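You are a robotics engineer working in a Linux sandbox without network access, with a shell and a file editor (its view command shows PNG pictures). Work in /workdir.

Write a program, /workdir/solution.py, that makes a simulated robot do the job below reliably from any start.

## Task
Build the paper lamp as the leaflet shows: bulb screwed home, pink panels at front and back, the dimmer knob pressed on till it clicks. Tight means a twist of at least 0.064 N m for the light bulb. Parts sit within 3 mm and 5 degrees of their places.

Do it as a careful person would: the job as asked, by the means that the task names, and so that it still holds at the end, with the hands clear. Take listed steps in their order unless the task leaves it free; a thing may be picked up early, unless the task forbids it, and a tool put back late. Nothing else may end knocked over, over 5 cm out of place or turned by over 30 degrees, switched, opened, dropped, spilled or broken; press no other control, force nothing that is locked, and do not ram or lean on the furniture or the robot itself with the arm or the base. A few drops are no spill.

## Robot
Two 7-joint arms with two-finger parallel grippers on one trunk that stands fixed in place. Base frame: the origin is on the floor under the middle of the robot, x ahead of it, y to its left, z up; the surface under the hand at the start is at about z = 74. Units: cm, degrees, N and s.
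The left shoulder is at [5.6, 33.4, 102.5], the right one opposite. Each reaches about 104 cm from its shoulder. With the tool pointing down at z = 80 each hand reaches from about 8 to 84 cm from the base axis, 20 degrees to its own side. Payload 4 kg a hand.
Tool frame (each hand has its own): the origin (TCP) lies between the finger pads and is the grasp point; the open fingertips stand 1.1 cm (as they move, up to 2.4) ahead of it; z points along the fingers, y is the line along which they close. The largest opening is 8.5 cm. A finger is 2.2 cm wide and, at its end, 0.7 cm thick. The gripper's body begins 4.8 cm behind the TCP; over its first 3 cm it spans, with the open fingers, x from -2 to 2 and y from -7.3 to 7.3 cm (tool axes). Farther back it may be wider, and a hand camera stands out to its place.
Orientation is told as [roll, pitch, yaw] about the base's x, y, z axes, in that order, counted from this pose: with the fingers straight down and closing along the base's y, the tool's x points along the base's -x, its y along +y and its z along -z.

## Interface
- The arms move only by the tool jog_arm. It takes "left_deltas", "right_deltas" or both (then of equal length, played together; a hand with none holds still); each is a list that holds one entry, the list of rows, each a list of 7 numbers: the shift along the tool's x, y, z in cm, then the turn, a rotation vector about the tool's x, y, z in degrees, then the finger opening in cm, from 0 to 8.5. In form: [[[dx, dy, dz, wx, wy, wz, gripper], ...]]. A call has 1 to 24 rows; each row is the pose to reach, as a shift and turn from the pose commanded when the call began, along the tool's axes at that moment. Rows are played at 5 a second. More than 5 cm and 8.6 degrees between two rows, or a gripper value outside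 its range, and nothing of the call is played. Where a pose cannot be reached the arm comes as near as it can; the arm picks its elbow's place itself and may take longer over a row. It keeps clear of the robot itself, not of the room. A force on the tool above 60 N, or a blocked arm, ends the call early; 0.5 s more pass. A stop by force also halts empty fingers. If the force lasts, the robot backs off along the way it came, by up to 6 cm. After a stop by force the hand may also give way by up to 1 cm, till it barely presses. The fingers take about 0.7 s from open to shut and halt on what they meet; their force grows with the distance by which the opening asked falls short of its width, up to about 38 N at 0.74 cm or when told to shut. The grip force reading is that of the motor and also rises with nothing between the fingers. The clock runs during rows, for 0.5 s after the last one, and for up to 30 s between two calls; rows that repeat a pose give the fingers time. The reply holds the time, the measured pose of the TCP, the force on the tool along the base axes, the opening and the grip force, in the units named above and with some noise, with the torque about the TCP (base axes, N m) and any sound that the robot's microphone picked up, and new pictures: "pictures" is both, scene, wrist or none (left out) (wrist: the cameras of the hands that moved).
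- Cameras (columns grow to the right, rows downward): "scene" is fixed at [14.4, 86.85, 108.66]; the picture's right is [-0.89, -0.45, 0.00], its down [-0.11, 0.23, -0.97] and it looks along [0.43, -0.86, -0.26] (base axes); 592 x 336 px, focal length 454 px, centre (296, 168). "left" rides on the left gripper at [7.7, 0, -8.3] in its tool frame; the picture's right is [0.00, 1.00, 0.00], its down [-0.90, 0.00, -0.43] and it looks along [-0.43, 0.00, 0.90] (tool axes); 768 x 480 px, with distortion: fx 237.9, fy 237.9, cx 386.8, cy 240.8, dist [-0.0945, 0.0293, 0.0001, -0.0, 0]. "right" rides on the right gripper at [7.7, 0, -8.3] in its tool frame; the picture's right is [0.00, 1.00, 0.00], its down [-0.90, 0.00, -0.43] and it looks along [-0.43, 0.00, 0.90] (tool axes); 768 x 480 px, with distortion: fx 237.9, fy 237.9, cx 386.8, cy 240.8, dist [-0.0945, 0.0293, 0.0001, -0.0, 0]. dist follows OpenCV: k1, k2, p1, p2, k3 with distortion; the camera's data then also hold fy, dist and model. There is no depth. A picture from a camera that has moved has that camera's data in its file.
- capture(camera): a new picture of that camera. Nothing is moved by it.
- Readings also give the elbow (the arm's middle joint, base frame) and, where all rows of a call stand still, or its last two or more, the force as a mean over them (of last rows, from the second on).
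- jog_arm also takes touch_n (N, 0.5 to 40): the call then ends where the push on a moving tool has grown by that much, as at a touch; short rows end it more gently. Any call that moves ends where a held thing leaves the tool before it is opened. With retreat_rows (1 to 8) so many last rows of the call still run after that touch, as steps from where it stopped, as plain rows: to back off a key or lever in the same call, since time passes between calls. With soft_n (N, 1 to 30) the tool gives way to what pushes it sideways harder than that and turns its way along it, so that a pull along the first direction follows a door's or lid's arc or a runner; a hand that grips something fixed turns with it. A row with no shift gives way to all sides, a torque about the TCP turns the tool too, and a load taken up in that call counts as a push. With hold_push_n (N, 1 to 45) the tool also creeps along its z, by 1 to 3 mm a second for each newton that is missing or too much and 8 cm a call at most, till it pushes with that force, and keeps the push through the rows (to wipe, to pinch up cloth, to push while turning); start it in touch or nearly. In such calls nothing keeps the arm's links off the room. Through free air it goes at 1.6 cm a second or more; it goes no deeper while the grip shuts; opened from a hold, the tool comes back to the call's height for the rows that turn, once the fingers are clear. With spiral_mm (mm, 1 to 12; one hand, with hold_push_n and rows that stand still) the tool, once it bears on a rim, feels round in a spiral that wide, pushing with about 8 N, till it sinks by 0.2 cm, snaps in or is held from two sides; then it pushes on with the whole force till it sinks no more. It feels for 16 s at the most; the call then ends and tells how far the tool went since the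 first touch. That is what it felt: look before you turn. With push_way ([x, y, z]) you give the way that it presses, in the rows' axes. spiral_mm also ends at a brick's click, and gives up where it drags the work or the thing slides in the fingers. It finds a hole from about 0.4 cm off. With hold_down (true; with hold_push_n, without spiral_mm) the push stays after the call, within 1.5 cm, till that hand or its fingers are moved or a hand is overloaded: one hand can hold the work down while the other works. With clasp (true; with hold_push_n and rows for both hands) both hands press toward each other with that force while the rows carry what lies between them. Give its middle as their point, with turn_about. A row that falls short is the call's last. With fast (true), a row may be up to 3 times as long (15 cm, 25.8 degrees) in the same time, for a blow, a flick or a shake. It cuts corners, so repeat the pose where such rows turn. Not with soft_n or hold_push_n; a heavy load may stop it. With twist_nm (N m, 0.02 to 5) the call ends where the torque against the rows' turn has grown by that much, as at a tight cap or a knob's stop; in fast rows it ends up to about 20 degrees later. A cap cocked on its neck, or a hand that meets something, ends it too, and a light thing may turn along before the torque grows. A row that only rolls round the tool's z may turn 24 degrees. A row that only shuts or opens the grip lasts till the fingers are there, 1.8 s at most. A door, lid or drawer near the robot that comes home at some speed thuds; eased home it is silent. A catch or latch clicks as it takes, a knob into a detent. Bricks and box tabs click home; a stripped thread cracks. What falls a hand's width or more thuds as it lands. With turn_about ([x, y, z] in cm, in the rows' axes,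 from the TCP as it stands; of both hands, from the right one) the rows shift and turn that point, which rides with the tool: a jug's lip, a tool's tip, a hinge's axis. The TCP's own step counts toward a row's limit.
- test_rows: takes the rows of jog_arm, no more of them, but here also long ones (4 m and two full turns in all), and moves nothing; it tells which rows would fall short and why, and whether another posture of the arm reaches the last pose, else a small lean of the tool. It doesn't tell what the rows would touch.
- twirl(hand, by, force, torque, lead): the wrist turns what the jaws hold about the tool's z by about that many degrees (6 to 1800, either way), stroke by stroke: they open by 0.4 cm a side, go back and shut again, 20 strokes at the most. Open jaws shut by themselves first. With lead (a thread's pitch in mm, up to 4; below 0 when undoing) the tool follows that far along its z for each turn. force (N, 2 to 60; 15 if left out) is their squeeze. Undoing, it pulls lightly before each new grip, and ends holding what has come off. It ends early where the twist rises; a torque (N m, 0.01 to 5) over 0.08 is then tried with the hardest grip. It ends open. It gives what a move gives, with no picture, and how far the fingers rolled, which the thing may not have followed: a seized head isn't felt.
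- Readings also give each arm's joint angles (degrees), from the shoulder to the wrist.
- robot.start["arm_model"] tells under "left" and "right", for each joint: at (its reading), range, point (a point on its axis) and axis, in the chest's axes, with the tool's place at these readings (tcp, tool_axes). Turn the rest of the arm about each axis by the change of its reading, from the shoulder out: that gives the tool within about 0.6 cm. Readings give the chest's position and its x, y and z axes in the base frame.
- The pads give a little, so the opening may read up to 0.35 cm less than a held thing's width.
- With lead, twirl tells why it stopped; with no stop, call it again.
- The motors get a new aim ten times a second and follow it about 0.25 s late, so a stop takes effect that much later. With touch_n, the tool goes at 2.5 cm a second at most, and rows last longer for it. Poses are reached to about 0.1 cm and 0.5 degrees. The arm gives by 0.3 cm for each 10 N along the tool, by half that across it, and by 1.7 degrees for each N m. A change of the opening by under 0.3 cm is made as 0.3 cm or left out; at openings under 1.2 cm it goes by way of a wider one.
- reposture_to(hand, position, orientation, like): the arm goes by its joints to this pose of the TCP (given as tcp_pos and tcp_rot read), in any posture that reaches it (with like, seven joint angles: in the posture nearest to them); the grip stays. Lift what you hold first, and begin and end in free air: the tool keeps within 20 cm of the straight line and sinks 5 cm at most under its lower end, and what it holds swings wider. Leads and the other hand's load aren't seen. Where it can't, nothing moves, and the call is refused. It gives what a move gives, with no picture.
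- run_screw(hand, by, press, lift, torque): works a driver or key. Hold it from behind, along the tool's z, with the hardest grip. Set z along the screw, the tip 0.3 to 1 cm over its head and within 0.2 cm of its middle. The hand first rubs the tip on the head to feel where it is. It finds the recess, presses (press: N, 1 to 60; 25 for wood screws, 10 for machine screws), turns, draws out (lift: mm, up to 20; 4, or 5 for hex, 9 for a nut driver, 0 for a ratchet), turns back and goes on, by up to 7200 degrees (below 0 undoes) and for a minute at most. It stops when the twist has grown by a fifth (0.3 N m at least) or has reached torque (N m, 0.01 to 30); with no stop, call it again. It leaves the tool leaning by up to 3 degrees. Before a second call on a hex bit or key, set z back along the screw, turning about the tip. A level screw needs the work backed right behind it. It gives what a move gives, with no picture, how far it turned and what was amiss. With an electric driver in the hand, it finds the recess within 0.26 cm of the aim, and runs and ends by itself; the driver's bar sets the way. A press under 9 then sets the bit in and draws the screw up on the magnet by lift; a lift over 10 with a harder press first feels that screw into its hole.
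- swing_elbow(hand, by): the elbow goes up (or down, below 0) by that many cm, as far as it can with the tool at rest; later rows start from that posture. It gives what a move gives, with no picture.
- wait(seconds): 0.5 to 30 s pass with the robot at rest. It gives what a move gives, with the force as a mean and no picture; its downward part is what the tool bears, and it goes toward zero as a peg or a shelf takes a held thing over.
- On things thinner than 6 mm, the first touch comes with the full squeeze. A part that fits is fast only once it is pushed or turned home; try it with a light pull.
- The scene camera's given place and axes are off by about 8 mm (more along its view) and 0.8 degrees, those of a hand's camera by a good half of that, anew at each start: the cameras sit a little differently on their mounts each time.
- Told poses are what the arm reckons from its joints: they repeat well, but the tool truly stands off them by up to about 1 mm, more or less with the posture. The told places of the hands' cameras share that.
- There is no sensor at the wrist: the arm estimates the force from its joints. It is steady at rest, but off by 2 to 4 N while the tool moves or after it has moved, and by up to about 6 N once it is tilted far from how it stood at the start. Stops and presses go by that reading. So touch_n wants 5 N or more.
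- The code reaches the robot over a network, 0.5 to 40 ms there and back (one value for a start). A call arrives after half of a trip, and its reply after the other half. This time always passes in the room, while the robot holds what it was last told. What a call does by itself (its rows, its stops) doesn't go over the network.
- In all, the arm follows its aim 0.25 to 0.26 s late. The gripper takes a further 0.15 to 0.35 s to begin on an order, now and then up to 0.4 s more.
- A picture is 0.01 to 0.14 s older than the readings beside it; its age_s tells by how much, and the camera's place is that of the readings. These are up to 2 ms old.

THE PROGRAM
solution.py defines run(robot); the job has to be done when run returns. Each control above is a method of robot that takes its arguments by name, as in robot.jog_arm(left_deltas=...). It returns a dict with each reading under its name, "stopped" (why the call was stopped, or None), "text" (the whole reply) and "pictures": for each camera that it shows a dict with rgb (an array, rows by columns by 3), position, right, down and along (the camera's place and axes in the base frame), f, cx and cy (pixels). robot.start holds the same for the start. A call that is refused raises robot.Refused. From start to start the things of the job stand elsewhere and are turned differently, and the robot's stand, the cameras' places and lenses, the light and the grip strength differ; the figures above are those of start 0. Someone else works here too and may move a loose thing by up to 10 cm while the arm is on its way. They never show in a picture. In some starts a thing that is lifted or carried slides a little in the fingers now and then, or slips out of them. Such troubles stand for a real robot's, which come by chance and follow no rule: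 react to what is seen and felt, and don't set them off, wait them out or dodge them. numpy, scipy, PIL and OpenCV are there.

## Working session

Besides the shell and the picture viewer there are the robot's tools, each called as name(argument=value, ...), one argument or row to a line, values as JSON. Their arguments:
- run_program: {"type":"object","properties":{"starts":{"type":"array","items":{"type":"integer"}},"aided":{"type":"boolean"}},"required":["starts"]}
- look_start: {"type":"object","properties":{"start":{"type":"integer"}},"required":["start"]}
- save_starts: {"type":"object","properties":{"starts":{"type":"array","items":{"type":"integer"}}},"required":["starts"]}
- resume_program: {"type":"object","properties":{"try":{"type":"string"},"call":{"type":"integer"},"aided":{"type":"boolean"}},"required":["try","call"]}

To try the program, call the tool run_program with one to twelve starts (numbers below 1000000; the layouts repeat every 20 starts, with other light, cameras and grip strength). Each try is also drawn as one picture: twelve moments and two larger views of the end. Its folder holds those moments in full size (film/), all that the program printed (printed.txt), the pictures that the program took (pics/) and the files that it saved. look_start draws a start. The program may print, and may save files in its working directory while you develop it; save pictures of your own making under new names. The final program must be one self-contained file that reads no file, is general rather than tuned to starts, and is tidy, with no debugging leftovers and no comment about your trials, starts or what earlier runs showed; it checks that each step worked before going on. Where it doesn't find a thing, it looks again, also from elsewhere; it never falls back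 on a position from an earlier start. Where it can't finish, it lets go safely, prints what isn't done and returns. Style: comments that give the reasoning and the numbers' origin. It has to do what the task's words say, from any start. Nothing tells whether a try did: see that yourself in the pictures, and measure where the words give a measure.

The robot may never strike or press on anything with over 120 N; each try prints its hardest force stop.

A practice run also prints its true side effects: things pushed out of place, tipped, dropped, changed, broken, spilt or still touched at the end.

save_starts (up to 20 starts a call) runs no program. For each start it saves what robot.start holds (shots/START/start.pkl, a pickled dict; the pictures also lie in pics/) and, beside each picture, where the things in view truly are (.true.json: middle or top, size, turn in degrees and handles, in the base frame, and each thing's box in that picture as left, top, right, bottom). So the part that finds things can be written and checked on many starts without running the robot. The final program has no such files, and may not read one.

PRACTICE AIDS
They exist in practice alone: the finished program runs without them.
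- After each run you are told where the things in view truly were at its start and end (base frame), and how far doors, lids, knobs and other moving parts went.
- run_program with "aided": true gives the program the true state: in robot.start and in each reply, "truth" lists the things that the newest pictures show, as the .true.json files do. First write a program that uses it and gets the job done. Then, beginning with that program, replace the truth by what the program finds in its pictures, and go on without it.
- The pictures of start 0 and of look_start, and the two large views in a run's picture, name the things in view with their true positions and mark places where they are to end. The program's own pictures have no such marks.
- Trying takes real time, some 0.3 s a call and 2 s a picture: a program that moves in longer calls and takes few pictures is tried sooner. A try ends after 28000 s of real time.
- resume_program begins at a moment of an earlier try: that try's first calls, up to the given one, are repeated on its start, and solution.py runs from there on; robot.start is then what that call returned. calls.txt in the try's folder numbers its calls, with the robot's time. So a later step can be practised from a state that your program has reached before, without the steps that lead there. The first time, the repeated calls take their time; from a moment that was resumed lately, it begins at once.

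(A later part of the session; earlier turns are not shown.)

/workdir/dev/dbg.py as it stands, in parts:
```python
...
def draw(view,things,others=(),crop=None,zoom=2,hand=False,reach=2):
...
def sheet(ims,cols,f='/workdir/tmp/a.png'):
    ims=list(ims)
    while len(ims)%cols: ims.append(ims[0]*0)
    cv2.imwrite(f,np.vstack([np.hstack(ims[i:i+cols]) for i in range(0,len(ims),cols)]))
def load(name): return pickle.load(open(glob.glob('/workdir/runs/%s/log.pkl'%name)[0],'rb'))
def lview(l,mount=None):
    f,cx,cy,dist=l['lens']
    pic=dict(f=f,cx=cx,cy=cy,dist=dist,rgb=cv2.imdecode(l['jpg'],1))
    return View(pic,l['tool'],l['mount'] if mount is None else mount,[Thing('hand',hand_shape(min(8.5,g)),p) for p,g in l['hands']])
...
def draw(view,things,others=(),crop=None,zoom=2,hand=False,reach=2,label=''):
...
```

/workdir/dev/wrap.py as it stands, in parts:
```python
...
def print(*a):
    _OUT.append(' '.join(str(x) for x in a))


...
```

```bash
cd /workdir && cat src/e_hand.py src/f_job.py dev/wrap.py dev/mk.sh dev/dbg.py
```

```text
# --------------------------------------------------------------------------------- moving

ROW_CM, ROW_DEGREES = 4.5, 8.3      # just inside what jog_arm allows between two rows
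SHOULDER = np.array([6.1, 33.6, 102.5])
ARM = 72.3                          # shoulder to wrist; 73.5 by the arm model when stretched


def to_swing(pose, near):
    """A tool pose as position, swing of the fingers from straight down, and twist about them.
    The twist follows the last joint, so it is counted on through whole turns, from `near`."""
    up = -pose[:3, 2]
    swing = unit(np.cross(UP, up)) * np.degrees(np.arccos(np.clip(up[2], -1, 1)))
    twist = heading(turn(*-swing) @ pose @ turn(y=180))
    return np.r_[pose[:3, 3], swing[:2], near + (twist - near + 180) % 360 - 180]


def from_swing(six):
    return shift(*six[:3]) @ turn(*six[3:5]) @ turn(z=six[5]) @ turn(y=180)


def between(start, goal, step):
    """Poses from one swing form to another, at most `step` cm and a row's turn apart."""
    count = int(max(norm((goal - start)[:3]) / step, norm((goal - start)[3:]) / ROW_DEGREES)) + 1
    while True:
        poses = [from_swing(six) for six in np.linspace(start, goal, count + 1)]
        if all(angle_between(a, b) <= ROW_DEGREES for a, b in zip(poses, poses[1:])):
            return poses[1:]
        count += 1


class Hand:
    """One arm with its gripper and camera."""

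    def __init__(self, bench, name):
        self.bench, self.name = bench, name
        self.side = 1 if name == "left" else -1
        self.shoulder = SHOULDER * (1, self.side, 1)
        self.free_twist = -40.0 * self.side     # where the last joint is amid its range
        self.home = tool_pose((40, 36 * self.side, 104))
        self.asked, self.held = 8.5, None
        told, camera = bench.state["pictures"][name], np.eye(4)
        camera[:3] = np.transpose([told[key] for key in ("right", "down", "along", "position")])
        self.mount = to_pose(to_six(inv(self.pose) @ camera))

    def reading(self, key):
        return self.bench.state[f"{self.name}_{key}"]

    @property
    def pose(self):
        return tool_pose(self.reading("tcp_pos"), *self.reading("tcp_rot"))

    @property
    def swing(self):
        return to_swing(self.pose, self.free_twist - self.side * self.reading("joint angles")[6])

    @property
    def other(self):
        return next(hand for hand in self.bench.hands if hand is not self)

    def body(self, pose=None):
        shape = hand_shape(min(self.reading("opening"), 8.5))
        return Thing("hand", shape, self.pose if pose is None else pose)

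    def look(self):
        picture = self.bench.robot.capture(camera=self.name)["pictures"][self.name]
        return View(picture, self.pose, self.mount, [hand.body() for hand in self.bench.hands])

    def stretch(self, pose):
        return norm(carry(pose, (0, 0, -WRIST)) - self.shoulder)

    def gaps(self, poses, opening=None, leave_out=(), load=None):
        """How near the hand, at any of the poses, comes to the table and to each thing. A load
        (thing, its pose in the tool's frame) counts as part of the hand."""
        balls = hand_balls(self.reading("opening") if opening is None else opening)
        if load:
            points = np.vstack([solid.points for solid in load[0].shape.solids])
            points = carry(load[1], points[::len(points) // 120 + 1])
            balls = np.vstack([balls, np.c_[points, np.zeros(len(points))]])
            leave_out = (*leave_out, load[0])
        middles, radii = np.array([carry(pose, balls[:, :3]) for pose in poses]), balls[:, 3]
        gaps = [(middles[..., 2] - radii).min() - self.bench.table]
        return np.array(gaps + [(thing.shape.gap(carry(inv(thing.pose), middles)) - radii).min()
                                for thing in self.bench.things if thing not in leave_out])

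    def gap_to_other(self, poses):
        mine, theirs = (hand_balls(hand.reading("opening")) for hand in (self, self.other))
        middles = np.vstack([carry(pose, mine[:, :3]) for pose in poses])
        distances = cdist(middles, carry(self.other.pose, theirs[:, :3]))
        return (distances - np.tile(mine[:, 3], len(poses))[:, None] - theirs[:, 3]).min()

    def rows(self, poses):
        """The poses as rows of a call, their rotation vectors kept free of jumps."""
        back, rows, last = inv(self.pose), [], np.zeros(3)
        for pose in poses:
            six = to_six(back @ pose)
            last = min((six[3:], six[3:] - 360 * unit(six[3:])), key=lambda way: norm(way - last))
            rows.append([*map(float, six[:3]), *map(float, last), float(self.asked)])
        return {f"{self.name}_deltas": [rows]}

    def reaches(self, path):
        """Asks the robot whether the arm can follow the path from where it is."""
        if max(map(self.stretch, path)) > ARM + 0.5:
            return False
        picks = np.unique(np.linspace(0, len(path) - 1, 24).round().astype(int))
        try:
            answer = self.bench.robot.test_rows(**self.rows([path[i] for i in picks]))
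        except self.bench.robot.Refused:
            return False
        return not any("fall short" in key for key in answer)

    def follow(self, path, **stops):
        """Plays the path and tells whether it ran to its end."""
        for first in range(0, len(path), 20):
            # Each call goes on from the pose commanded last, which the measured one can miss
            # by a millimetre; so its rows are taken relative to the path itself.
            amiss = self.pose @ inv(path[first - 1]) if first else np.eye(4)
            rows = self.rows([amiss @ pose for pose in path[first:first + 20]])
            stopped = self.bench.do("jog_arm", **rows, **stops)["stopped"]
            if self.held and self.reading("opening") < self.held.width / 2:
                raise Slipped(self.held.name)
            if stopped:
                return False
        return True

    def line(self, goal, step=ROW_CM, **stops):
        start = self.swing
        return self.follow(between(start, to_swing(goal, start[5]), step), **stops)

    def settle(self, goal, within=0.05, point=(0, 0, 0)):
        """Goes to a pose and corrects what the joints' friction leaves, as seen at `point`."""
        for _ in range(6):
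            self.line(goal)
            if norm(carry(self.pose, point) - carry(goal, point)) < within:
                break

    def grip(self, opening):
        self.asked = opening
        self.follow([self.pose])

    def route(self, start, goal, opening=None, load=None):
        """The shortest clear way between two tool poses that goes up, across and down, maybe by
        a bend. It is kept as low as may be, for reach and in case a load slips."""
        goal = to_swing(goal, self.free_twist)
        aside = np.r_[unit(np.cross(goal[:3] - start[:3], UP)), 0, 0, 0]
        ways = []
        for height in min(start[2], goal[2]) + np.arange(0, 36, 2.0):
            rise, drop = start.copy(), goal.copy()
            rise[2], drop[2] = max(start[2], height), max(goal[2], height)
            for share, bend in ((0.5, 0), *itertools.product((0.15, 0.85), (-14, -7, 7, 14))):
                corners = [start, rise, rise + share * (drop - rise) + bend * aside, drop, goal]
                length = sum(norm((b - a)[:3]) for a, b in zip(corners, corners[1:]))
                ways.append((length + 5 * bool(bend), bend, corners))
        # A way need not be roomier than its own ends are.
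        ends = self.gaps([from_swing(start), from_swing(goal)], opening, load=load)
        needed = np.minimum(1.5, ends - 0.2)
        for _, bend, corners in sorted(ways, key=lambda way: way[0]):
            if max(self.stretch(from_swing(corner)) for corner in corners[1:]) > ARM:
                continue
            if not bend:
                del corners[2]
            legs = [(a, b) for a, b in zip(corners, corners[1:]) if norm(b - a) > 0.01]
            poses = [from_swing(goal)] + [pose for a, b in legs for pose in between(a, b, 1.5)]
            if (self.gaps(poses, opening, load=load) >= needed).all():
                # A corner is held for a row, so that the lagging arm does not cut it.
                return [pose for a, b in legs for pose in (*between(a, b, ROW_CM), from_swing(b))]
        return None

    def travel(self, goal):
        """Goes to a pose by a clear way, for which the other hand makes room if need be.
        Tells whether there was one."""
        path = self.route(self.swing, goal, load=self.held and (self.held, self.held.local))
        if path is None:
            return False
        if path and self.gap_to_other(path) < 3:
            if self.other.held or self.other.is_home() or not self.other.travel(self.other.home):
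                return False
        if path and not (self.reaches(path) and self.follow(path)):
            return False
        if norm(self.pose[:3, 3] - goal[:3, 3]) > 0.25:
            self.line(goal)
        return True

    def is_home(self):
        return norm(self.pose[:3, 3] - self.home[:3, 3]) < 2

    def take_working_posture(self):
        """Turns the wrist over. As the arms start, the last joint is near the end of its range
        with the camera toward the robot; this way it is amid it."""
        height = max(self.pose[2, 3], 104)      # above the kit even after the 5 cm it may sink
        self.line(raised(self.pose, height - self.pose[2, 3]))
        like = [-37, 39, -66, 83, -145, -80, -30] if self.side > 0 else [-20, 33, -55, 88, -150, -78, -38]
        self.bench.do("reposture_to", hand=self.name, position=[45, 26 * self.side, 104],
                      orientation=[0, 0, 0], like=like)


class Bench:
    def __init__(self, robot):
        self.robot, self.state, self.heard = robot, robot.start, []
        self.table, self.things, self.views = TABLE_Z, [], []
        self.hands = [Hand(self, "left"), Hand(self, "right")]
        self.plinth = Thing("plinth", PLINTH)

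    def do(self, control, **arguments):
        self.state = getattr(self.robot, control)(**arguments)
        self.heard += [line for line in self.state["text"].splitlines() if line.startswith("heard")]
        return self.state

    def find_plinth(self):
        best = (0, None)
        for place, score in guesses(PLINTH, self.views, self.table, []):
            for flip in (0, 180):
                for view in self.views:
                    self.plinth.pose = place @ shift(-2) @ turn(z=flip) @ shift(2) @ RESTS[PLINTH][0]
                    support = fit([view], self.plinth, [], (1.5, 1.5, 0.5, 1, 1, 6), (12, 8, 4, 2, 2))
                    print("plinth", score, flip, to_six(self.plinth.pose), support)
                    best = max(best, (support, self.plinth.pose), key=lambda b: b[0])
        self.plinth.pose = shift(*best[1][:2, 3], self.table + PLINTH_THICK) @ turn(z=heading(best[1]))
        self.things.append(self.plinth)

    def calibrate(self, hand):
        socket = self.plinth.pose[:3, 3]
        back = unit((hand.shoulder - socket) * (1, 1, 0))
        views = []
        for aside, height, tilt, twist in ((7, 21, 22, -65), (7, 21, 22, 65), (6, 21, 35, 0), (0, 9, 8, 0)):
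            goal = from_swing(np.r_[socket + aside * back + height * UP,
                                    tilt * np.cross(UP, back)[:2], twist])
            hand.line(goal)
            hand.follow([hand.pose])
            views.append(hand.look())
        hand.line(raised(hand.pose, 14))
        hand.travel(hand.home)
        mount, plinth = hand.mount, self.plinth.pose

        def place(x):
            hand.mount = mount @ to_pose(x[:6])
            self.plinth.pose = plinth @ shift(*x[6:9]) @ turn(z=x[9])
            for view in views:
                view.pose = view.tool @ hand.mount

        support = align([(view, self.plinth) for view in views], place,
                        (0.5, 0.5, 0.5, 0.6, 0.6, 0.6, 1, 1, 0.2, 2), (16, 10, 6, 3, 2, 2), [])
        print("calibrated", hand.name, support, to_six(inv(mount) @ hand.mount), to_six(self.plinth.pose))
        return views


def run(robot):
    bench = Bench(robot)
    for hand in bench.hands[::-1]:
        hand.take_working_posture()
    bench.views = [hand.look() for hand in bench.hands]
    bench.find_plinth()
    for hand in bench.hands:
        if not hand.other.is_home():
            hand.other.travel(hand.other.home)
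        bench.calibrate(hand)
    for hand in bench.hands:
        hand.look()
        hand.travel(tool_pose((60, 28 * hand.side, 104), pitch=-10))
        hand.look()


# ---- development logging (not part of the final file)
import pickle as _pickle, time as _time, traceback as _tb
np.set_printoptions(precision=2, suppress=True, linewidth=200)
_LOG = []
_OUT = []
_print = print


def print(*a):
    _OUT.append(' '.join(str(x) for x in a))


_run = run
_look = Hand.look
_B = []


def _logged_look(self):
    view = _look(self)
    b = self.bench
    _LOG.append(dict(arm=self.name, jpg=cv2.imencode('.png', view.rgb.astype(np.uint8))[1], lens=view.lens, tool=view.tool, mount=self.mount,
                     hands=[(h.pose, h.reading('opening')) for h in b.hands], t=b.state['time_s'], call=b.robot.n, truth=b.robot.truth,
                     things=[(t.name, [k for k, v in globals().items() if v is t.shape][0], t.pose, t.carrier.name if t.carrier else None) for t in b.things]))
    view.index = len(_LOG) - 1
    print('   look', view.index, self.name, 'call', b.robot.n, 't', b.state['time_s'], self.swing.round(1))
    return view


Hand.look = _logged_look


class _Proxy:
    def __init__(self, robot):
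        self.r, self.start, self.Refused, self.n, self.truth = robot, robot.start, robot.Refused, 0, None

    def __getattr__(self, name):
        def call(**k):
            try:
                o = getattr(self.r, name)(**k)
            except self.r.Refused as e:
                print('   REFUSED', name, str(e)[:300])
                raise
            finally:
                self.n += 1
            if o.get('truth'):
                self.truth = o['truth']
            if name == 'test_rows':
                if any('fall short' in x for x in o):
                    print('   short:', o['text'][:260])
            elif name != 'capture':
                extra = [l[:160] for l in o['text'].split('\n') if not l.startswith(('left_', 'right_', 'chest', 'time_s', 'truth')) and l.strip() and 'joints allow' not in l]
                if extra:
                    print('   [%d %.0fs %s]' % (self.n, o['time_s'], name), extra)
            return o
        return call


def run(robot):
    t0, c0 = _time.time(), _time.process_time()
    proxy = _Proxy(robot)
    try:
        _run(proxy)
    except Exception:
        print(_tb.format_exc())
    print('calls', proxy.n, 'pictures', len(_LOG), 'real', round(_time.time() - t0), 'cpu', round(_time.process_time() - c0))
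    open('debug.txt', 'w').write('\n'.join(_OUT) + '\n')
    _print('\n'.join(l[:200] for l in _OUT[-2:]))
    _pickle.dump(_LOG, open('log.pkl', 'wb'))
#!/bin/bash
cd /workdir; cat src/[a-z]_*.py "$@" > solution.py; python3 -m py_compile solution.py && wc -l solution.py
import sys,pickle,glob,os
src=''.join(open(f).read() for f in sorted(glob.glob('/workdir/src/[a-z]_*.py')))
exec(compile(src,'lib','exec'))
np.set_printoptions(precision=2,suppress=True,linewidth=200)
def loadlog(n): return pickle.load(open(sorted(glob.glob('/workdir/runs/%03d_*'%n))[0]+'/log.pkl','rb'))
MOUNT0={'right':to_pose([7.782,0.036,-8.304,-20.32,-19.898,88.581]),'left':to_pose([7.965,0.49,-8.278,-20.879,-19.613,88.282])}
def oldview(l):
    t=tool_pose(l['p'],*l['rot']);return View(l['pic'],t,MOUNT0[l['arm']],[Thing('hand',hand_shape(float(l['g'])),t)])
def draw(view,things,others=(),crop=None,zoom=2,hand=False,reach=2):
    im=cv2.resize(np.clip(255*(view.rgb[...,::-1]/255)**.8,0,255).astype(np.uint8),None,fx=zoom,fy=zoom,interpolation=cv2.INTER_CUBIC)
    allp=[]
    def dot(p,c):
        for q in p:
            if abs(q).max()<5000: cv2.circle(im,(int((q[0]+.5)*zoom*16-8),int((q[1]+.5)*zoom*16-8)),16,c,-1,cv2.LINE_AA,4)
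    for t in things:
        placed=inv(view.pose)@t.pose
        pts,_,out,_,_=t.shape.edges(inv(placed)[:3,3]);oth=[o for o in list(others)+list(things) if o is not t]
        ok=view.shows(carry(t.pose,pts+.06*out),oth);p=view.pixels(carry(placed,pts[ok]));dot(p,(0,0,255));allp.append(p)
        if reach: dot(view.match(t.shape,placed,reach,oth)[1],(0,255,255))
    if hand:
        for h in view.hands:
            for s in h.shape.solids:
                s2=Solid(s.corners,.15);P=carry(inv(view.pose)@h.pose,s2.points);dot(view.pixels(P[P[:,2]>1]),(255,255,0))
    if crop:
        p=np.vstack(allp);c=((p.min(0)+p.max(0))/2*zoom).astype(int) if len(p) else np.array([384,240])*zoom
        w,h=crop;x0=int(np.clip(c[0]-w//2,0,im.shape[1]-w));y0=int(np.clip(c[1]-h//2,0,im.shape[0]-h));im=im[y0:y0+h,x0:x0+w]
    return im[::-1,::-1].copy()
def sheet(ims,cols,f='/workdir/tmp/a.png'):
    ims=list(ims)
    while len(ims)%cols: ims.append(ims[0]*0)
    cv2.imwrite(f,np.vstack([np.hstack(ims[i:i+cols]) for i in range(0,len(ims),cols)]))
def load(name): return pickle.load(open(glob.glob('/workdir/runs/%s/log.pkl'%name)[0],'rb'))
def lview(l,mount=None):
    f,cx,cy,dist=l['lens']
    pic=dict(f=f,cx=cx,cy=cy,dist=dist,rgb=cv2.imdecode(l['jpg'],1))
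    return View(pic,l['tool'],l['mount'] if mount is None else mount,[Thing('hand',hand_shape(min(8.5,g)),p) for p,g in l['hands']])
def lthings(l): return [Thing(n,globals()[s],p) for n,s,p,c in l['things']]
def draw(view,things,others=(),crop=None,zoom=2,hand=False,reach=2,label=''):
    im=cv2.resize(np.clip(255*(view.rgb[...,::-1]/255)**.8,0,255).astype(np.uint8),None,fx=zoom,fy=zoom,interpolation=cv2.INTER_CUBIC)
    allp=[np.zeros((0,2))]
    def dot(p,c):
        for q in p:
            if abs(q).max()<5000: cv2.circle(im,(int((q[0]+.5)*zoom*16-8),int((q[1]+.5)*zoom*16-8)),16 if zoom>1 else 8,c,-1,cv2.LINE_AA,4)
    for t in things:
        oth=list(others)+[x for x in things if x not in others]
        p=view.pixels(carry(inv(view.pose)@t.pose,view.expects(t,oth)[0]));dot(p,(0,0,255));allp.append(p)
        if reach:
            m=view.match(t,reach,oth);dot(m[1][m[3]],(0,255,255));dot(m[1][~m[3]],(255,128,0))
    if hand:
        for h in view.hands:
            for s in h.shape.solids:
                s2=Solid(s.corners,.15);P=carry(inv(view.pose)@h.pose,s2.points);dot(view.pixels(P[P[:,2]>1]),(255,255,0))
    if crop:
        p=np.vstack(allp);c=((p.min(0)+p.max(0))/2*zoom).astype(int) if len(p) else np.array([384,240])*zoom
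        w,h=crop;x0=int(np.clip(c[0]-w//2,0,im.shape[1]-w));y0=int(np.clip(c[1]-h//2,0,im.shape[0]-h));im=im[y0:y0+h,x0:x0+w]
    im=im[::-1,::-1].copy()
    cv2.putText(im,str(label),(4,16),0,.55,(255,255,255),2);cv2.putText(im,str(label),(4,16),0,.55,(0,0,0),1)
    return im
```

View /workdir/start0/pics/000_scene.png

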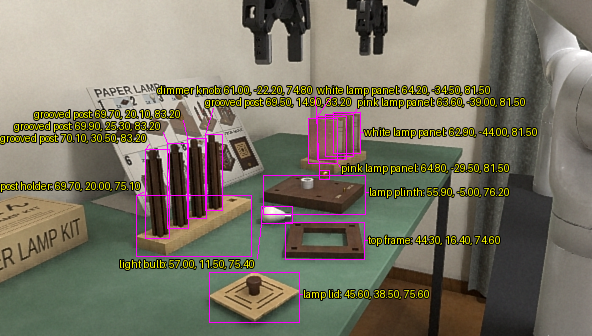

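```bash
cd /workdir && cat dev/t6.py dev/t7.py; ls runs/012_start3 runs/012_start3/film; cat runs/012_start3/debug.txt; ls shots/3; python3 - <<'E'
import json,glob
for f in sorted(glob.glob('/workdir/shots/3/**/*.true.json',recursive=True))[:1]:
    print(f); print(open(f).read()[:5000])
E
```

```text
exec(open('/workdir/dev/dbg.py').read())
import json,time
def truth(s):
    T={}
    for f in glob.glob(f'/workdir/shots/{s}/pics/*.true.json'):
        for t in json.load(open(f))['things']: T[(t['name'],tuple(t['centre']))]=t
    return list(T.values())
NM={'plinth':'plinth','holder':'post holder','rack':'panel holder','frame':'frame','lid':'lid','bulb':'bulb','knob':'knob','leaflet':'leaflet'}
S=DBG=[]
ims=[]
for n in ['011_start0','011_start8','012_start3','012_start6','012_start17','012_start11','012_start13','012_start19']:
    log=load(n);M={l['arm']:l['mount'] for l in log}
    views=[lview(log[i],M[log[i]['arm']]) for i in eval(sys.argv[1])]
    T=truth(int(n.split('start')[1]));things=[];print(n)
    for name,shape in (('plinth',PLINTH),('leaflet',LEAFLET),('holder',HOLDER),('rack',RACK),('frame',FRAME),('lid',LID),('bulb',BULB),('knob',KNOB)):
        t=Thing(name,shape);new=[t]
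        if shape is HOLDER: new+=[Thing('post',POST,shift(x),t) for x in HOLDER_SLOTS]
        if shape is RACK: new+=[Thing('panel',PANEL,shift(x,0,-2)@turn(z=90),t) for x in RACK_SLOTS]
        t0=time.time();S.clear();s=locate(t,views,74,things+new)
        tt=[x for x in T if NM[name] in x['name']]
        if s:
            things+=new;c=carry(t.pose,shape.middle)
            print('  %-8s'%name,'err',(c-tt[0]['centre'])[:2] if tt else None,str(sorted(S,reverse=True)[:5]).replace(' ',''))
        else: print('  %-8s NOT FOUND'%name,str(S).replace(' ',''))
    print('  pink',np.array([pinkness(p,views,things) for p in things if p.shape is PANEL]))
    ims.append(draw(views[1],things,zoom=1,label=n))
sheet(ims,3)
exec(open('/workdir/dev/dbg.py').read())
import json
def world(log):
    T={}
    for l in log:
        for t in l['truth'] or []: T[(t['name'],tuple(t['centre']))]=t
    W=[]
    for t in T.values():
        n=t['name'];x,y,z=t['centre'];a=t['yaw']
        if 'plinth' in n: W.append(Thing('plinth',PLINTH,shift(x+2,y,76.6)))
        elif 'post holder' in n: W.append(Thing('holder',HOLDER,shift(x,y,76.2)@turn(z=a)))
        elif 'panel holder' in n: W.append(Thing('rack',RACK,shift(x,y,76.6)@turn(z=a)))
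        elif 'post' in n: W.append(Thing('post',POST,shift(x,y,76.2)@turn(z=a)))
        elif 'panel' in n: W.append(Thing(n.split()[0],PANEL,shift(x,y,74.6)@turn(z=a)))
        elif 'frame' in n: W.append(Thing('frame',FRAME,shift(x,y,74)@turn(z=a)))
        elif 'lid' in n: W.append(Thing('lid',LID,shift(x,y,74.6)@turn(z=a)))
        elif 'knob' in n: W.append(Thing('knob',KNOB,shift(x,y,74)))
        elif 'bulb' in n and t['tilt']>50: W.append(Thing('bulb',BULB,shift(x,y,z)@turn(z=a)@turn(y=78)@shift(z=1.45)))
        elif 'bulb' in n: W.append(Thing('bulb',BULB,shift(x,y,z+1.45)))
    return W
def grid(xs,ys,zs): return np.array(list(itertools.product(xs,ys,zs)),float)
L=np.linspace
PTS={'plinth':grid(L(-7,7,8),[-6.8,-3.5,3.5,6.8],[0]),'holder':grid(L(-12,12,12),[-2.7,2.7],[0]),'rack':grid([-9,-4.8,0,4.8,9],L(-4.8,4.8,5),[0]),
'post':grid([0],[0],L(1,13,12)),'pink':grid([-1,0,1],[0],[3,4,5,6,8,11.5,12]),'white':grid([-1,0,1],[0],[3,4,5,6,8,11.5,12]),
'frame':np.vstack([grid(L(-4,4,6),[-5.3,5.3],[1.2]),grid([-5.3,5.3],L(-4,4,6),[1.2])]),'lid':grid([-3.95,3.95],L(-3.9,3.9,7),[.4]),'knob':grid([-.5,0,.5],[-.5,0,.5],[1.2]),'bulb':grid([-.7,0,.7],[-.7,0,.7],[-.7,0,.7])}
if __name__=='__main__':
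  D={}
  for n in ['011_start0','011_start8','012_start3','012_start6','012_start17','012_start11','012_start13','012_start19']:
    log=load(n);M={l['arm']:l['mount'] for l in log};W=world(log)
    for i,l in enumerate(log):
        v=lview(l,M[l['arm']])
        logs=np.log(cv2.GaussianBlur(v.rgb,(0,0),.8)+4);logs[...,0]-=logs[...,1];logs[...,2]-=logs[...,1]
        table=(logs[...,0]<-0.1)&(logs[...,2]<0)&(logs[...,1]>4);med=np.median(logs[table],axis=0)
        if i in(0,1): print(n,i,med,table.sum())
        logs=(logs-med).astype(np.float32)
        def add(k,P,oth):
            P=P[v.shows(P,oth)]
            if len(P)>2: D.setdefault(k,[]).append(sample(logs,v.pixels(carry(inv(v.pose),P))[None])[0])
        for t in W:
            add(t.name,carry(t.pose,PTS[t.name]),[o for o in W if o is not t])
            if t.name=='bulb': add('cap',carry(t.pose,grid([0],[0],[-3.5,-3.8,-4.1])),[o for o in W if o is not t])
        add('table',grid(L(30,64,8),L(-45,45,12),[74]),W)
  im=np.full((700,2000,3),255,np.uint8)
  C=[(0,0,160),(0,160,255),(0,200,200),(40,40,40),(200,0,255),(255,120,0),(100,60,160),(0,220,120),(0,120,120),(255,200,120),(160,0,0),(0,150,0)]
  def px(k,a,b):
    return (int(330+(a+.3)*0+ (a-.35)*480),int(180-b*330)) if k==0 else (int(1000+(a-.35)*480),int(220-b*190)) if k==1 else (int(1780+a*280),int(220-b*190))
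  for k in range(3):
    for g in np.arange(-1.5,1.01,.25):
      if (k<2 and -.3<g<1.01) or (k==2 and g<.6): cv2.line(im,(px(k,g,0)[0],0),(px(k,g,0)[0],700),(220,220,220));cv2.putText(im,'%.2f'%g,(px(k,g,0)[0]-15,690),0,.4,(0,0,0))
    for g in np.arange(-2.5,1.01,.25):
      x=k*667;y=px(k,0,g)[1];cv2.line(im,(x,y),(x+660,y),(220,220,220));cv2.putText(im,'%.2f'%g,(x,y),0,.4,(0,0,0))
  for j,(k,v) in enumerate(D.items()):
    a=np.vstack(v);print(k,np.percentile(a,[3,50,97],axis=0).T.astype(float).round(2).tolist());a=a[np.random.permutation(len(a))[:500]]
    cv2.putText(im,k,(50,420+20*j),0,.6,C[j],2)
    for r,br,bl in a:
      for q in (px(0,r,bl),px(1,r,br),px(2,bl,br)): cv2.circle(im,q,2,C[j],-1)
  cv2.imwrite('/workdir/tmp/a.png',im)
runs/012_start3:
calls.txt
debug.txt
film
film.png
log.pkl
pics
printed.txt
solution.py

runs/012_start3/film:
00_0s.png
01_14s.png
02_27s.png
03_32s.png
04_37s.png
05_43s.png
06_43s.png
07_48s.png
08_55s.png
09_61s.png
10_66s.png
11_70s.png
   look 0 left call 5 t 26.5 [ 45.   26.  104.   -0.   -0.3  -0.1]
   look 1 right call 6 t 26.5 [ 45.  -26.  104.   -0.1  -0.1   0.1]
plinth 1.5461531 0 [52.55 -9.72 76.73 -0.12  0.05  0.3 ] 0.9836956521739131
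plinth 1.5461531 0 [ 52.21 -10.33  76.99  -0.15   0.04  -0.42] 0.9293478260869565
plinth 1.5461531 180 [ 48.37  -8.12  77.34   1.3    9.   179.32] 0.45652173913043476
plinth 1.5461531 180 [ 48.07 -10.29  76.97  -1.23   0.26 179.17] 0.5597826086956522
plinth 1.2919067 0 [ 48.36  -8.11  77.35   1.37   8.97 179.28] 0.45108695652173914
plinth 1.2919067 0 [ 48.08 -10.28  76.96  -1.26   0.21 179.16] 0.5543478260869565
plinth 1.2919067 180 [52.56 -9.72 76.73 -0.12  0.06  0.3 ] 0.9836956521739131
plinth 1.2919067 180 [ 52.22 -10.33  76.98  -0.11   0.06  -0.4 ] 0.9347826086956522
plinth 1.153001 0 [52.39 -8.25 77.19 -5.84  1.5  -1.1 ] 0.5489130434782609
plinth 1.153001 0 [54.18 -9.74 74.97  2.82  7.01  1.2 ] 0.40217391304347827
plinth 1.153001 180 [ 49.51  -8.68  76.83   8.53   9.36 173.82] 0.29347826086956524
plinth 1.153001 180 [  49.93   -9.74   75.66   -8.4     5.14 -176.74] 0.3967391304347826
plinth 1.122681 0 [50.68 -6.08 79.53 -1.6  -0.06  0.23] 0.41304347826086957
plinth 1.122681 0 [ 52.2  -10.34  77.    -0.17   0.05  -0.42] 0.9293478260869565
plinth 1.122681 180 [  46.67   -6.07   79.56   -0.14   -2.42 -179.92] 0.375
plinth 1.122681 180 [ 46.9  -10.78  78.32  -0.43   6.89 179.64] 0.33152173913043476
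   look 2 left call 11 t 33.5 [ 47.5  -4.9  97.6 -15.1 -15.8 -64.8]
   look 3 left call 14 t 38.0 [ 47.4  -5.   97.5 -14.8 -16.1  65. ]
   look 4 left call 17 t 41.1 [ 48.2  -5.7  97.6 -23.9 -25.8   0. ]
   look 5 left call 20 t 43.3 [52.6 -9.7 85.6 -5.6 -5.7 -0.1]
calibrated left 0.9972640218878249 [-0.41  0.28 -0.23 -0.39  0.4   0.45] [ 52.89 -10.03  76.67   0.     0.    -0.08]
   look 6 right call 26 t 51.0 [ 46.7 -13.2  97.7  10.1 -19.5 -65.3]
   look 7 right call 29 t 55.5 [ 46.7 -13.2  97.7   9.7 -19.9  65. ]
   look 8 right call 32 t 58.7 [ 47.6 -12.7  97.6  15.8 -31.2   0.1]
   look 9 right call 35 t 62.4 [ 52.8 -10.1  85.6   3.7  -7.2   0. ]
calibrated right 0.9943977591036415 [ 0.27  0.53  0.53 -0.   -0.02 -0.18] [52.87 -9.99 76.61  0.    0.   -0.3 ]
   look 10 left call 39 t 66.1 [ 40.   35.9 104.1   0.2  -0.1  -0.1]
   look 11 left call 42 t 68.1 [ 60.   28.1 104.    0.2  -9.9   0.1]
   look 12 right call 43 t 68.1 [ 40.1 -36.  104.   -0.1   0.   -0.3]
   look 13 right call 46 t 70.0 [ 60.  -27.9 104.   -0.1  -9.9   0.1]
calls 46 pictures 14 real 81 cpu 2
pics
start.pkl
/workdir/shots/3/pics/000_left.true.json
{"time_s": 0.0, "things": [{"name": "grooved post", "centre": [67.1, 26.2, 83.2], "size": [2.0, 2.0, 17.2], "yaw": -88.0, "tilt": 0, "foot_top_z": [74.6, 91.8], "box": [415, 291, 438, 357]}, {"name": "grooved post", "centre": [67.2, 21.0, 83.2], "size": [2.0, 2.0, 17.2], "yaw": -88.0, "tilt": 0, "foot_top_z": [74.6, 91.8], "box": [391, 292, 405, 359]}, {"name": "grooved post", "centre": [67.4, 15.8, 83.2], "size": [2.0, 2.0, 17.2], "yaw": -88.0, "tilt": 0, "foot_top_z": [74.6, 91.8], "box": [362, 293, 377, 360]}, {"name": "grooved post", "centre": [67.6, 10.6, 83.2], "size": [2.0, 2.0, 17.2], "yaw": -88.0, "tilt": 0, "foot_top_z": [74.6, 91.8], "box": [330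, 294, 353, 360]}, {"name": "pink lamp panel", "centre": [65.1, -31.8, 81.5], "size": [9.3, 0.4, 13.9], "yaw": -24.0, "tilt": 2, "foot_top_z": [74.6, 88.5], "box": [95, 272, 164, 346]}, {"name": "white lamp panel", "centre": [63.1, -36.3, 81.5], "size": [9.3, 0.4, 13.9], "yaw": -24.0, "tilt": 2, "foot_top_z": [74.6, 88.5], "box": [56, 263, 141, 339]}, {"name": "pink lamp panel", "centre": [61.2, -40.5, 81.5], "size": [9.3, 0.4, 13.9], "yaw": -24.0, "tilt": 2, "foot_top_z": [74.6, 88.5], "box": [15, 256, 116, 335]}, {"name": "white lamp panel", "centre": [59.2, -45.1, 81.5], "size": [9.3, 0.4, 13.9], "yaw": -24.0, "tilt": 2, "foot_top_z": [74.6, 88.5], "box": [-45, 247, 89, 330]}, {"name": "top frame", "centre": [40.2, 11.0, 74.6], "size": [13.2, 13.2, 1.2], "yaw": 5.0, "tilt": 0, "foot_top_z": [74.0, 75.2], "box": [293, 122, 382, 207]}, {"name": "lamp lid", "centre": [54.4, 29.5, 75.6], "size": [9.0, 9.0, 3.3], "yaw": -153.0, "tilt": 0, "foot_top_z": [74.0, 77.3], "box": [410, 211, 467, 266]}, {"name": "light bulb", "centre": [67.8, 5.0, 77.7], "size": [3.5, 3.5, 6.4], "yaw": -88.0, "tilt": 0, "foot_top_z": [74.5, 80.9], "box": [311, 295, 328, 316]}, {"name": "dimmer knob", "centre": [38.6, -26.6, 74.8], "size": [2.6, 2.6, 1.7], "yaw": -23.0, "tilt": 0, "foot_top_z": [74.0, 75.7], "box": [124, 155, 148, 171]}, {"name": "lamp plinth", "centre": [50.9, -10.0, 76.2], "size": [15.0, 19.0, 4.4], "yaw": -90.0, "tilt": 0, "foot_top_z": [74.0, 78.4], "box": [181, 174, 287, 271]}, {"name": "post holder", "centre": [67.4, 15.7, 75.1], "size": [26.0, 7.0, 2.2], "yaw": -88.0, "tilt": 0, "foot_top_z": [74.0, 76.2], "box": [310, 275, 432, 310]}, {"name": "panel holder", "centre": [62.1, -38.4, 75.3], "size": [20.0, 11.2, 2.6], "yaw": -114.0, "tilt": 0, "foot_top_z": [74.0, 76.6], "box":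 [66, 234, 184, 309]}]}
```

```bash
cd /workdir && python3 - <<'E'
import json,glob
for s in range(20):
    T={}
    for f in glob.glob(f'/workdir/shots/{s}/pics/*.true.json'):
        for t in json.load(open(f))['things']: T[(t['name'],tuple(t['centre']))]=t
    o=[]
    for k in ('plinth','post holder','panel holder','frame','lid','bulb','knob'):
        t=[t for t in T.values() if k in t['name']]
        o.append('%s(%.0f,%.0f,%.0f%s)'%(k.split()[0][:4],*t[0]['centre'][:2],t[0]['yaw'],' up' if k=='bulb' and t[0]['tilt']<20 else '') if t else k+'?')
    print(s,' '.join(o))
E
cat dev/base.py dev/ex6.py dev/ex7.py dev/ex8.py
```

```text
0 plin(56,-5,-90) post(70,20,-92) panel holder? fram(44,16,113) lid(46,38,-13) bulb(57,12,-174) knob(61,-22,-132)
1 plin(46,-5,-90) post(61,23,-80) pane(56,-36,-120) fram(34,20,-72) lid(40,39,24) bulb(50,9,-134) knob(33,-18,54)
2 plin(46,-5,-90) post(60,17,-91) pane(59,-28,-91) fram(36,16,-75) lid(43,30,4) bulb(52,8,-38) knob(34,-19,-95)
3 plin(51,-10,-90) post(67,16,-88) pane(62,-38,-114) fram(40,11,5) lid(54,30,-153) bulb(68,5,-88 up) knob(39,-27,-23)
4 plin(51,-5,-90) post(68,18,-89) pane(60,-28,-96) fram(41,14,-12) lid(46,37,-148) bulb(56,10,-171) knob(48,-21,-152)
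5 plin(51,-10,-90) post(66,17,-94) pane(55,-34,-80) fram(44,14,-121) lid(55,39,-112) bulb(65,6,-94 up) knob(43,-24,112)
6 plin(46,-15,-90) post(59,11,-84) pane(54,-38,-94) fram(38,3,-168) lid(46,28,7) bulb(60,-8,64) knob(32,-30,103)
7 plin(51,0,-90) post(61,22,-89) pane(52,-31,-75) fram(40,21,168) lid(40,40,10) bulb(52,20,-145) knob(40,-20,-92)
8 plin(46,0,-90) post(58,23,-79) panel holder? fram(31,24,-24) lid(32,41,-57) bulb(46,16,-131) knob(39,-18,-170)
9 plin(46,0,-90) post(62,18,-90) pane(56,-25,-83) fram(38,17,-108) lid(30,33,-164) bulb(51,19,130) knob(37,-15,-145)
10 plin(51,0,-90) post(67,16,-87) pane(58,-31,-100) fram(37,18,-175) lid(43,34,80) bulb(56,16,85) knob(45,-13,49)
11 plin(56,-10,-90) post(70,21,-80) pane(66,-30,-83) fram(49,10,100) lid(45,25,-6) bulb(70,3,-168) knob(44,-21,-168)
12 plin(51,-5,-90) post(64,21,-92) pane(60,-32,-74) fram(45,14,-96) lid(44,36,-19) bulb(60,6,-97) knob(33,-13,-153)
13 plin(51,-5,-90) post(64,21,-88) pane(62,-33,-63) fram(46,21,116) lid(50,38,-174) bulb(52,8,-167) knob(40,-18,-153)
14 plin(56,0,-90) post(70,28,-94) panel holder? fram(44,17,101) lid(55,35,176) bulb(56,13,-167) knob(44,-16,-85)
15 plin(46,0,-90) post(62,30,-97) pane(56,-23,-94) fram(38,19,8) lid(32,40,36) bulb(49,17,140) knob(34,-14,174)
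16 plin(51,0,-90) post(67,14,-94) pane(60,-28,-93) fram(41,22,-156) lid(49,43,157) bulb(57,14,-40) knob(34,-14,146)
17 plin(51,-10,-90) post(57,20,-85) pane(61,-33,-82) fram(38,10,-103) lid(70,18,130) bulb(53,2,-45) knob(36,-27,62)
18 plin(56,0,-90) post(67,25,-82) pane(64,-27,-75) fram(47,22,-144) lid(41,43,-136) bulb(59,21,126) knob(42,-14,17)
19 plin(46,-5,-90) post(52,25,-65) pane(56,-28,-100) fram(33,14,-159) lid(33,37,29) bulb(62,2,129) knob(38,-22,-147)
import numpy as np, cv2, pickle
from scipy.spatial.transform import Rotation as Rot
R0=np.diag([-1.,1.,-1.])
def rpy2R(rpy): return Rot.from_euler('xyz',rpy,degrees=True).as_matrix()@R0
def R2rpy(R): return Rot.from_matrix(R@R0).as_euler('xyz',degrees=True)
class Arm:
    def __init__(s,robot,name,shared):
        s.r=robot;s.n=name;s.sh=shared;s.g=min(8.5,shared['last'][name+'_opening'])
    def __getitem__(s,k): return np.array(s.sh['last'][s.n+'_'+k])
    @property
    def p(s): return s['tcp_pos']
    @property
    def R(s): return rpy2R(s['tcp_rot'])
    def jog(s,rows,**k):
        o=s.r.jog_arm(**{s.n+'_deltas':[[[float(x) for x in r] for r in rows]]},**k); s.sh['last']=o; return o
    def go(s,p=None,rpy=None,g=None,step=4.0,hold=0,**k):
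        p=s.p if p is None else np.array(p,float)
        R=s.R if rpy is None else rpy2R(rpy)
        if g is not None: s.g=g
        while True:
            d=s.R.T@(p-s.p); w=Rot.from_matrix(s.R.T@R).as_rotvec(degrees=True)
            n=int(max(1,np.ceil(np.linalg.norm(d)/step),np.ceil(np.linalg.norm(w)/8)))
            rows=[list(d*i/n)+list(w*i/n)+[s.g] for i in range(1,n+1)]
            rows+=[rows[-1]]*hold
            o=s.jog(rows[:24],**k)
            if len(rows)<=24 or o['stopped']: return o
    def cap(s):
        o=s.r.capture(camera=s.n); return o
np.set_printoptions(precision=2,suppress=True,linewidth=200)
def setup(robot):
    global sh,L,Rr,log,ROB
    ROB=robot;sh={'last':robot.start};L=Arm(robot,'left',sh);Rr=Arm(robot,'right',sh);log=[]
def st(a,tag): print(tag,a.p,a['tcp_rot'],'q',a['joint angles'].round().astype(int),'g',a['opening'],a['grip_force'],'F',a['force'],'T',a['wrist_torque'],[l[:150] for l in sh['last']['text'].split('\n') if not l.startswith(('left_','right_','chest','time_s','left j','right j'))])
def shot(a,tag=''):
    c=a.cap()
    log.append(dict(tag=tag,arm=a.n,p=a.p,rot=a['tcp_rot'],q=a['joint angles'],g=a['opening'],pic=c['pictures'][a.n],truth=c.get('truth'),state={k:v for k,v in sh['last'].items() if k!='pictures'}))
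    print('  shot',len(log)-1,tag); pickle.dump(log,open('log.pkl','wb'))
def grip(a,g): a.g=g; a.jog([[0]*6+[g]]*2); st(a,'grip')
def tr(name): print('   truth',[(t['centre'],t['yaw'],t['tilt']) for t in sh['last'].get('truth',[]) if name in t['name']])
def flip():
    for a,p,like in((Rr,[45,-22,104],[-20,33,-55,88,-150,-78,-38]),(L,[45,25,104],[-37,39,-66,83,-145,-80,-30])):
        sh['last']=ROB.reposture_to(hand=a.n,position=p,orientation=[0,0,0],like=like)
def fine(a,p,rpy=None):
    for i in range(4):
        a.go(p,rpy)
        if np.linalg.norm(a.p-p)<.05: break
def run(robot):
    setup(robot)
    sh['last']=robot.wait(seconds=.5)
    for k in range(3):
        sh['last']=robot.twirl(hand='right',by=540,force=15,torque=0.08,lead=2.6);st(Rr,'twirl');tr('bulb');tr('plinth')
        if sh['last']['stopped']: break
    Rr.g=5.5;Rr.go([57.9,-5,92],[0,0,0])
    # knob
    Rr.go([58,-19,95],[0,0,-97],g=4.2) 
    Rr.go([61,-22.2,82]);fine(Rr,[61,-22.2,76.7],[0,0,-97]);shot(Rr,'knob at');grip(Rr,0);shot(Rr,'knob gripped')
    Rr.go([60,-20,88]);tr('knob');Rr.go([48.7,-8,88],[0,0,0]);fine(Rr,[48.7,-5.05,82],[0,0,0]);shot(Rr,'knob over');tr('knob');tr('plinth')
    Rr.go(Rr.p-[0,0,3],touch_n=6);st(Rr,'touch');tr('knob');shot(Rr,'touch')
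    for k in range(3):
        Rr.go(Rr.p-[0,0,1.5],touch_n=12);st(Rr,'press');tr('knob')
    grip(Rr,4.2);Rr.go(Rr.p+[0,0,5]);shot(Rr,'knob done');tr('knob')
    Rr.go([45,-22,100],[0,0,0],g=8.5)
def run(robot):
    setup(robot);Rr.g=0
    sh['last']=robot.wait(seconds=.5);st(Rr,'begin');tr('knob')
    for f in (15,20,25,30,35,40):
        Rr.jog([[0,0,.2*i,0,0,0,0] for i in range(1,11)],touch_n=f);st(Rr,'press %d'%f);tr('knob')
    print([k for k in sh['last']])
    grip(Rr,4.2);Rr.go(Rr.p+[0,0,9]);tr('knob')
    Rr.go([57.8,-5.08,90],[0,0,-30],g=5.5);fine(Rr,[57.82,-5.08,82.2],[0,0,-30]);
    for tq in (0.08,0.1,0.15):
        sh['last']=robot.twirl(hand='right',by=60,force=15,torque=tq,lead=2.6);st(Rr,'twirl');tr('bulb');tr('plinth')
    Rr.g=5.5;Rr.go([57.82,-5.08,82.2],[0,0,0]);grip(Rr,3.2)
    for k in range(10):
        Rr.jog([[0,0,0,0,0,1.5,3.2]]*3);st(Rr,'turn');tr('bulb');tr('plinth')
def run(robot):
    setup(robot);Rr.g=4.2
    sh['last']=robot.wait(seconds=.5)
    Rr.go([48.7,-5,83],[0,0,0],g=4.2);grip(Rr,0)
    Rr.go([48.7,-5,80],touch_n=6);st(Rr,'touch')
    for f in (20,30,40):
        Rr.jog([[0,0,.15*i,0,0,0,0] for i in range(1,15)],touch_n=f);st(Rr,'press %d'%f);tr('knob')
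    sh['last']=Rr.jog([[0,0,0,0,0,0,0]]*16,hold_push_n=45);st(Rr,'push');tr('knob')
    Rr.go(Rr.p+[0,0,9]);tr('knob');tr('plinth');Rr.go([45,-25,100],g=8.5)
    yaw=-1.0;c=np.array([57.82,-5.06]);a=np.radians(yaw);M=np.array([[np.cos(a),-np.sin(a)],[np.sin(a),np.cos(a)]])
    for src,h in zip([(69.5,14.9),(69.7,20.1),(69.9,25.3),(70.1,30.5)],[(1,-1),(1,1),(-1,-1),(-1,1)]):
        L.go([src[0]-6,src[1],98],[0,-20,-2],g=3.8);L.go([src[0]-2,src[1],93.5]);fine(L,[*src,88],[0,-20,-2]);grip(L,0)
        L.go([*src,92]);L.go([src[0]-8,src[1],95]);L.go([src[0]-10,src[1]-3,108])
        t=c+M@(np.array(h)*5.2)
        L.go([*t,108],[0,-20,yaw]);fine(L,[*t,91],[0,-20,yaw]);shot(L,'post over');tr('post')
        L.go([*t,88],touch_n=6);st(L,'in');tr('post')
        if L.p[2]>89: return
        grip(L,3.8);L.go(L.p+[-2,0,6]);L.go(L.p+[0,0,4]);tr('post')
    shot(L,'posts');tr('plinth');L.go([45,25,104],[0,0,0],g=8.5)
```

```bash
cd /workdir && python3 - <<'E'
exec(open('/workdir/dev/dbg.py').read())
log=load('012_start3')
ims=[]
for i in (0,1,4,5,11,13):
    l=log[i];v=lview(l)
    ims.append(draw(v,[],zoom=1,label=i))
sheet(ims,2)
E
```

```text
(no output)
```

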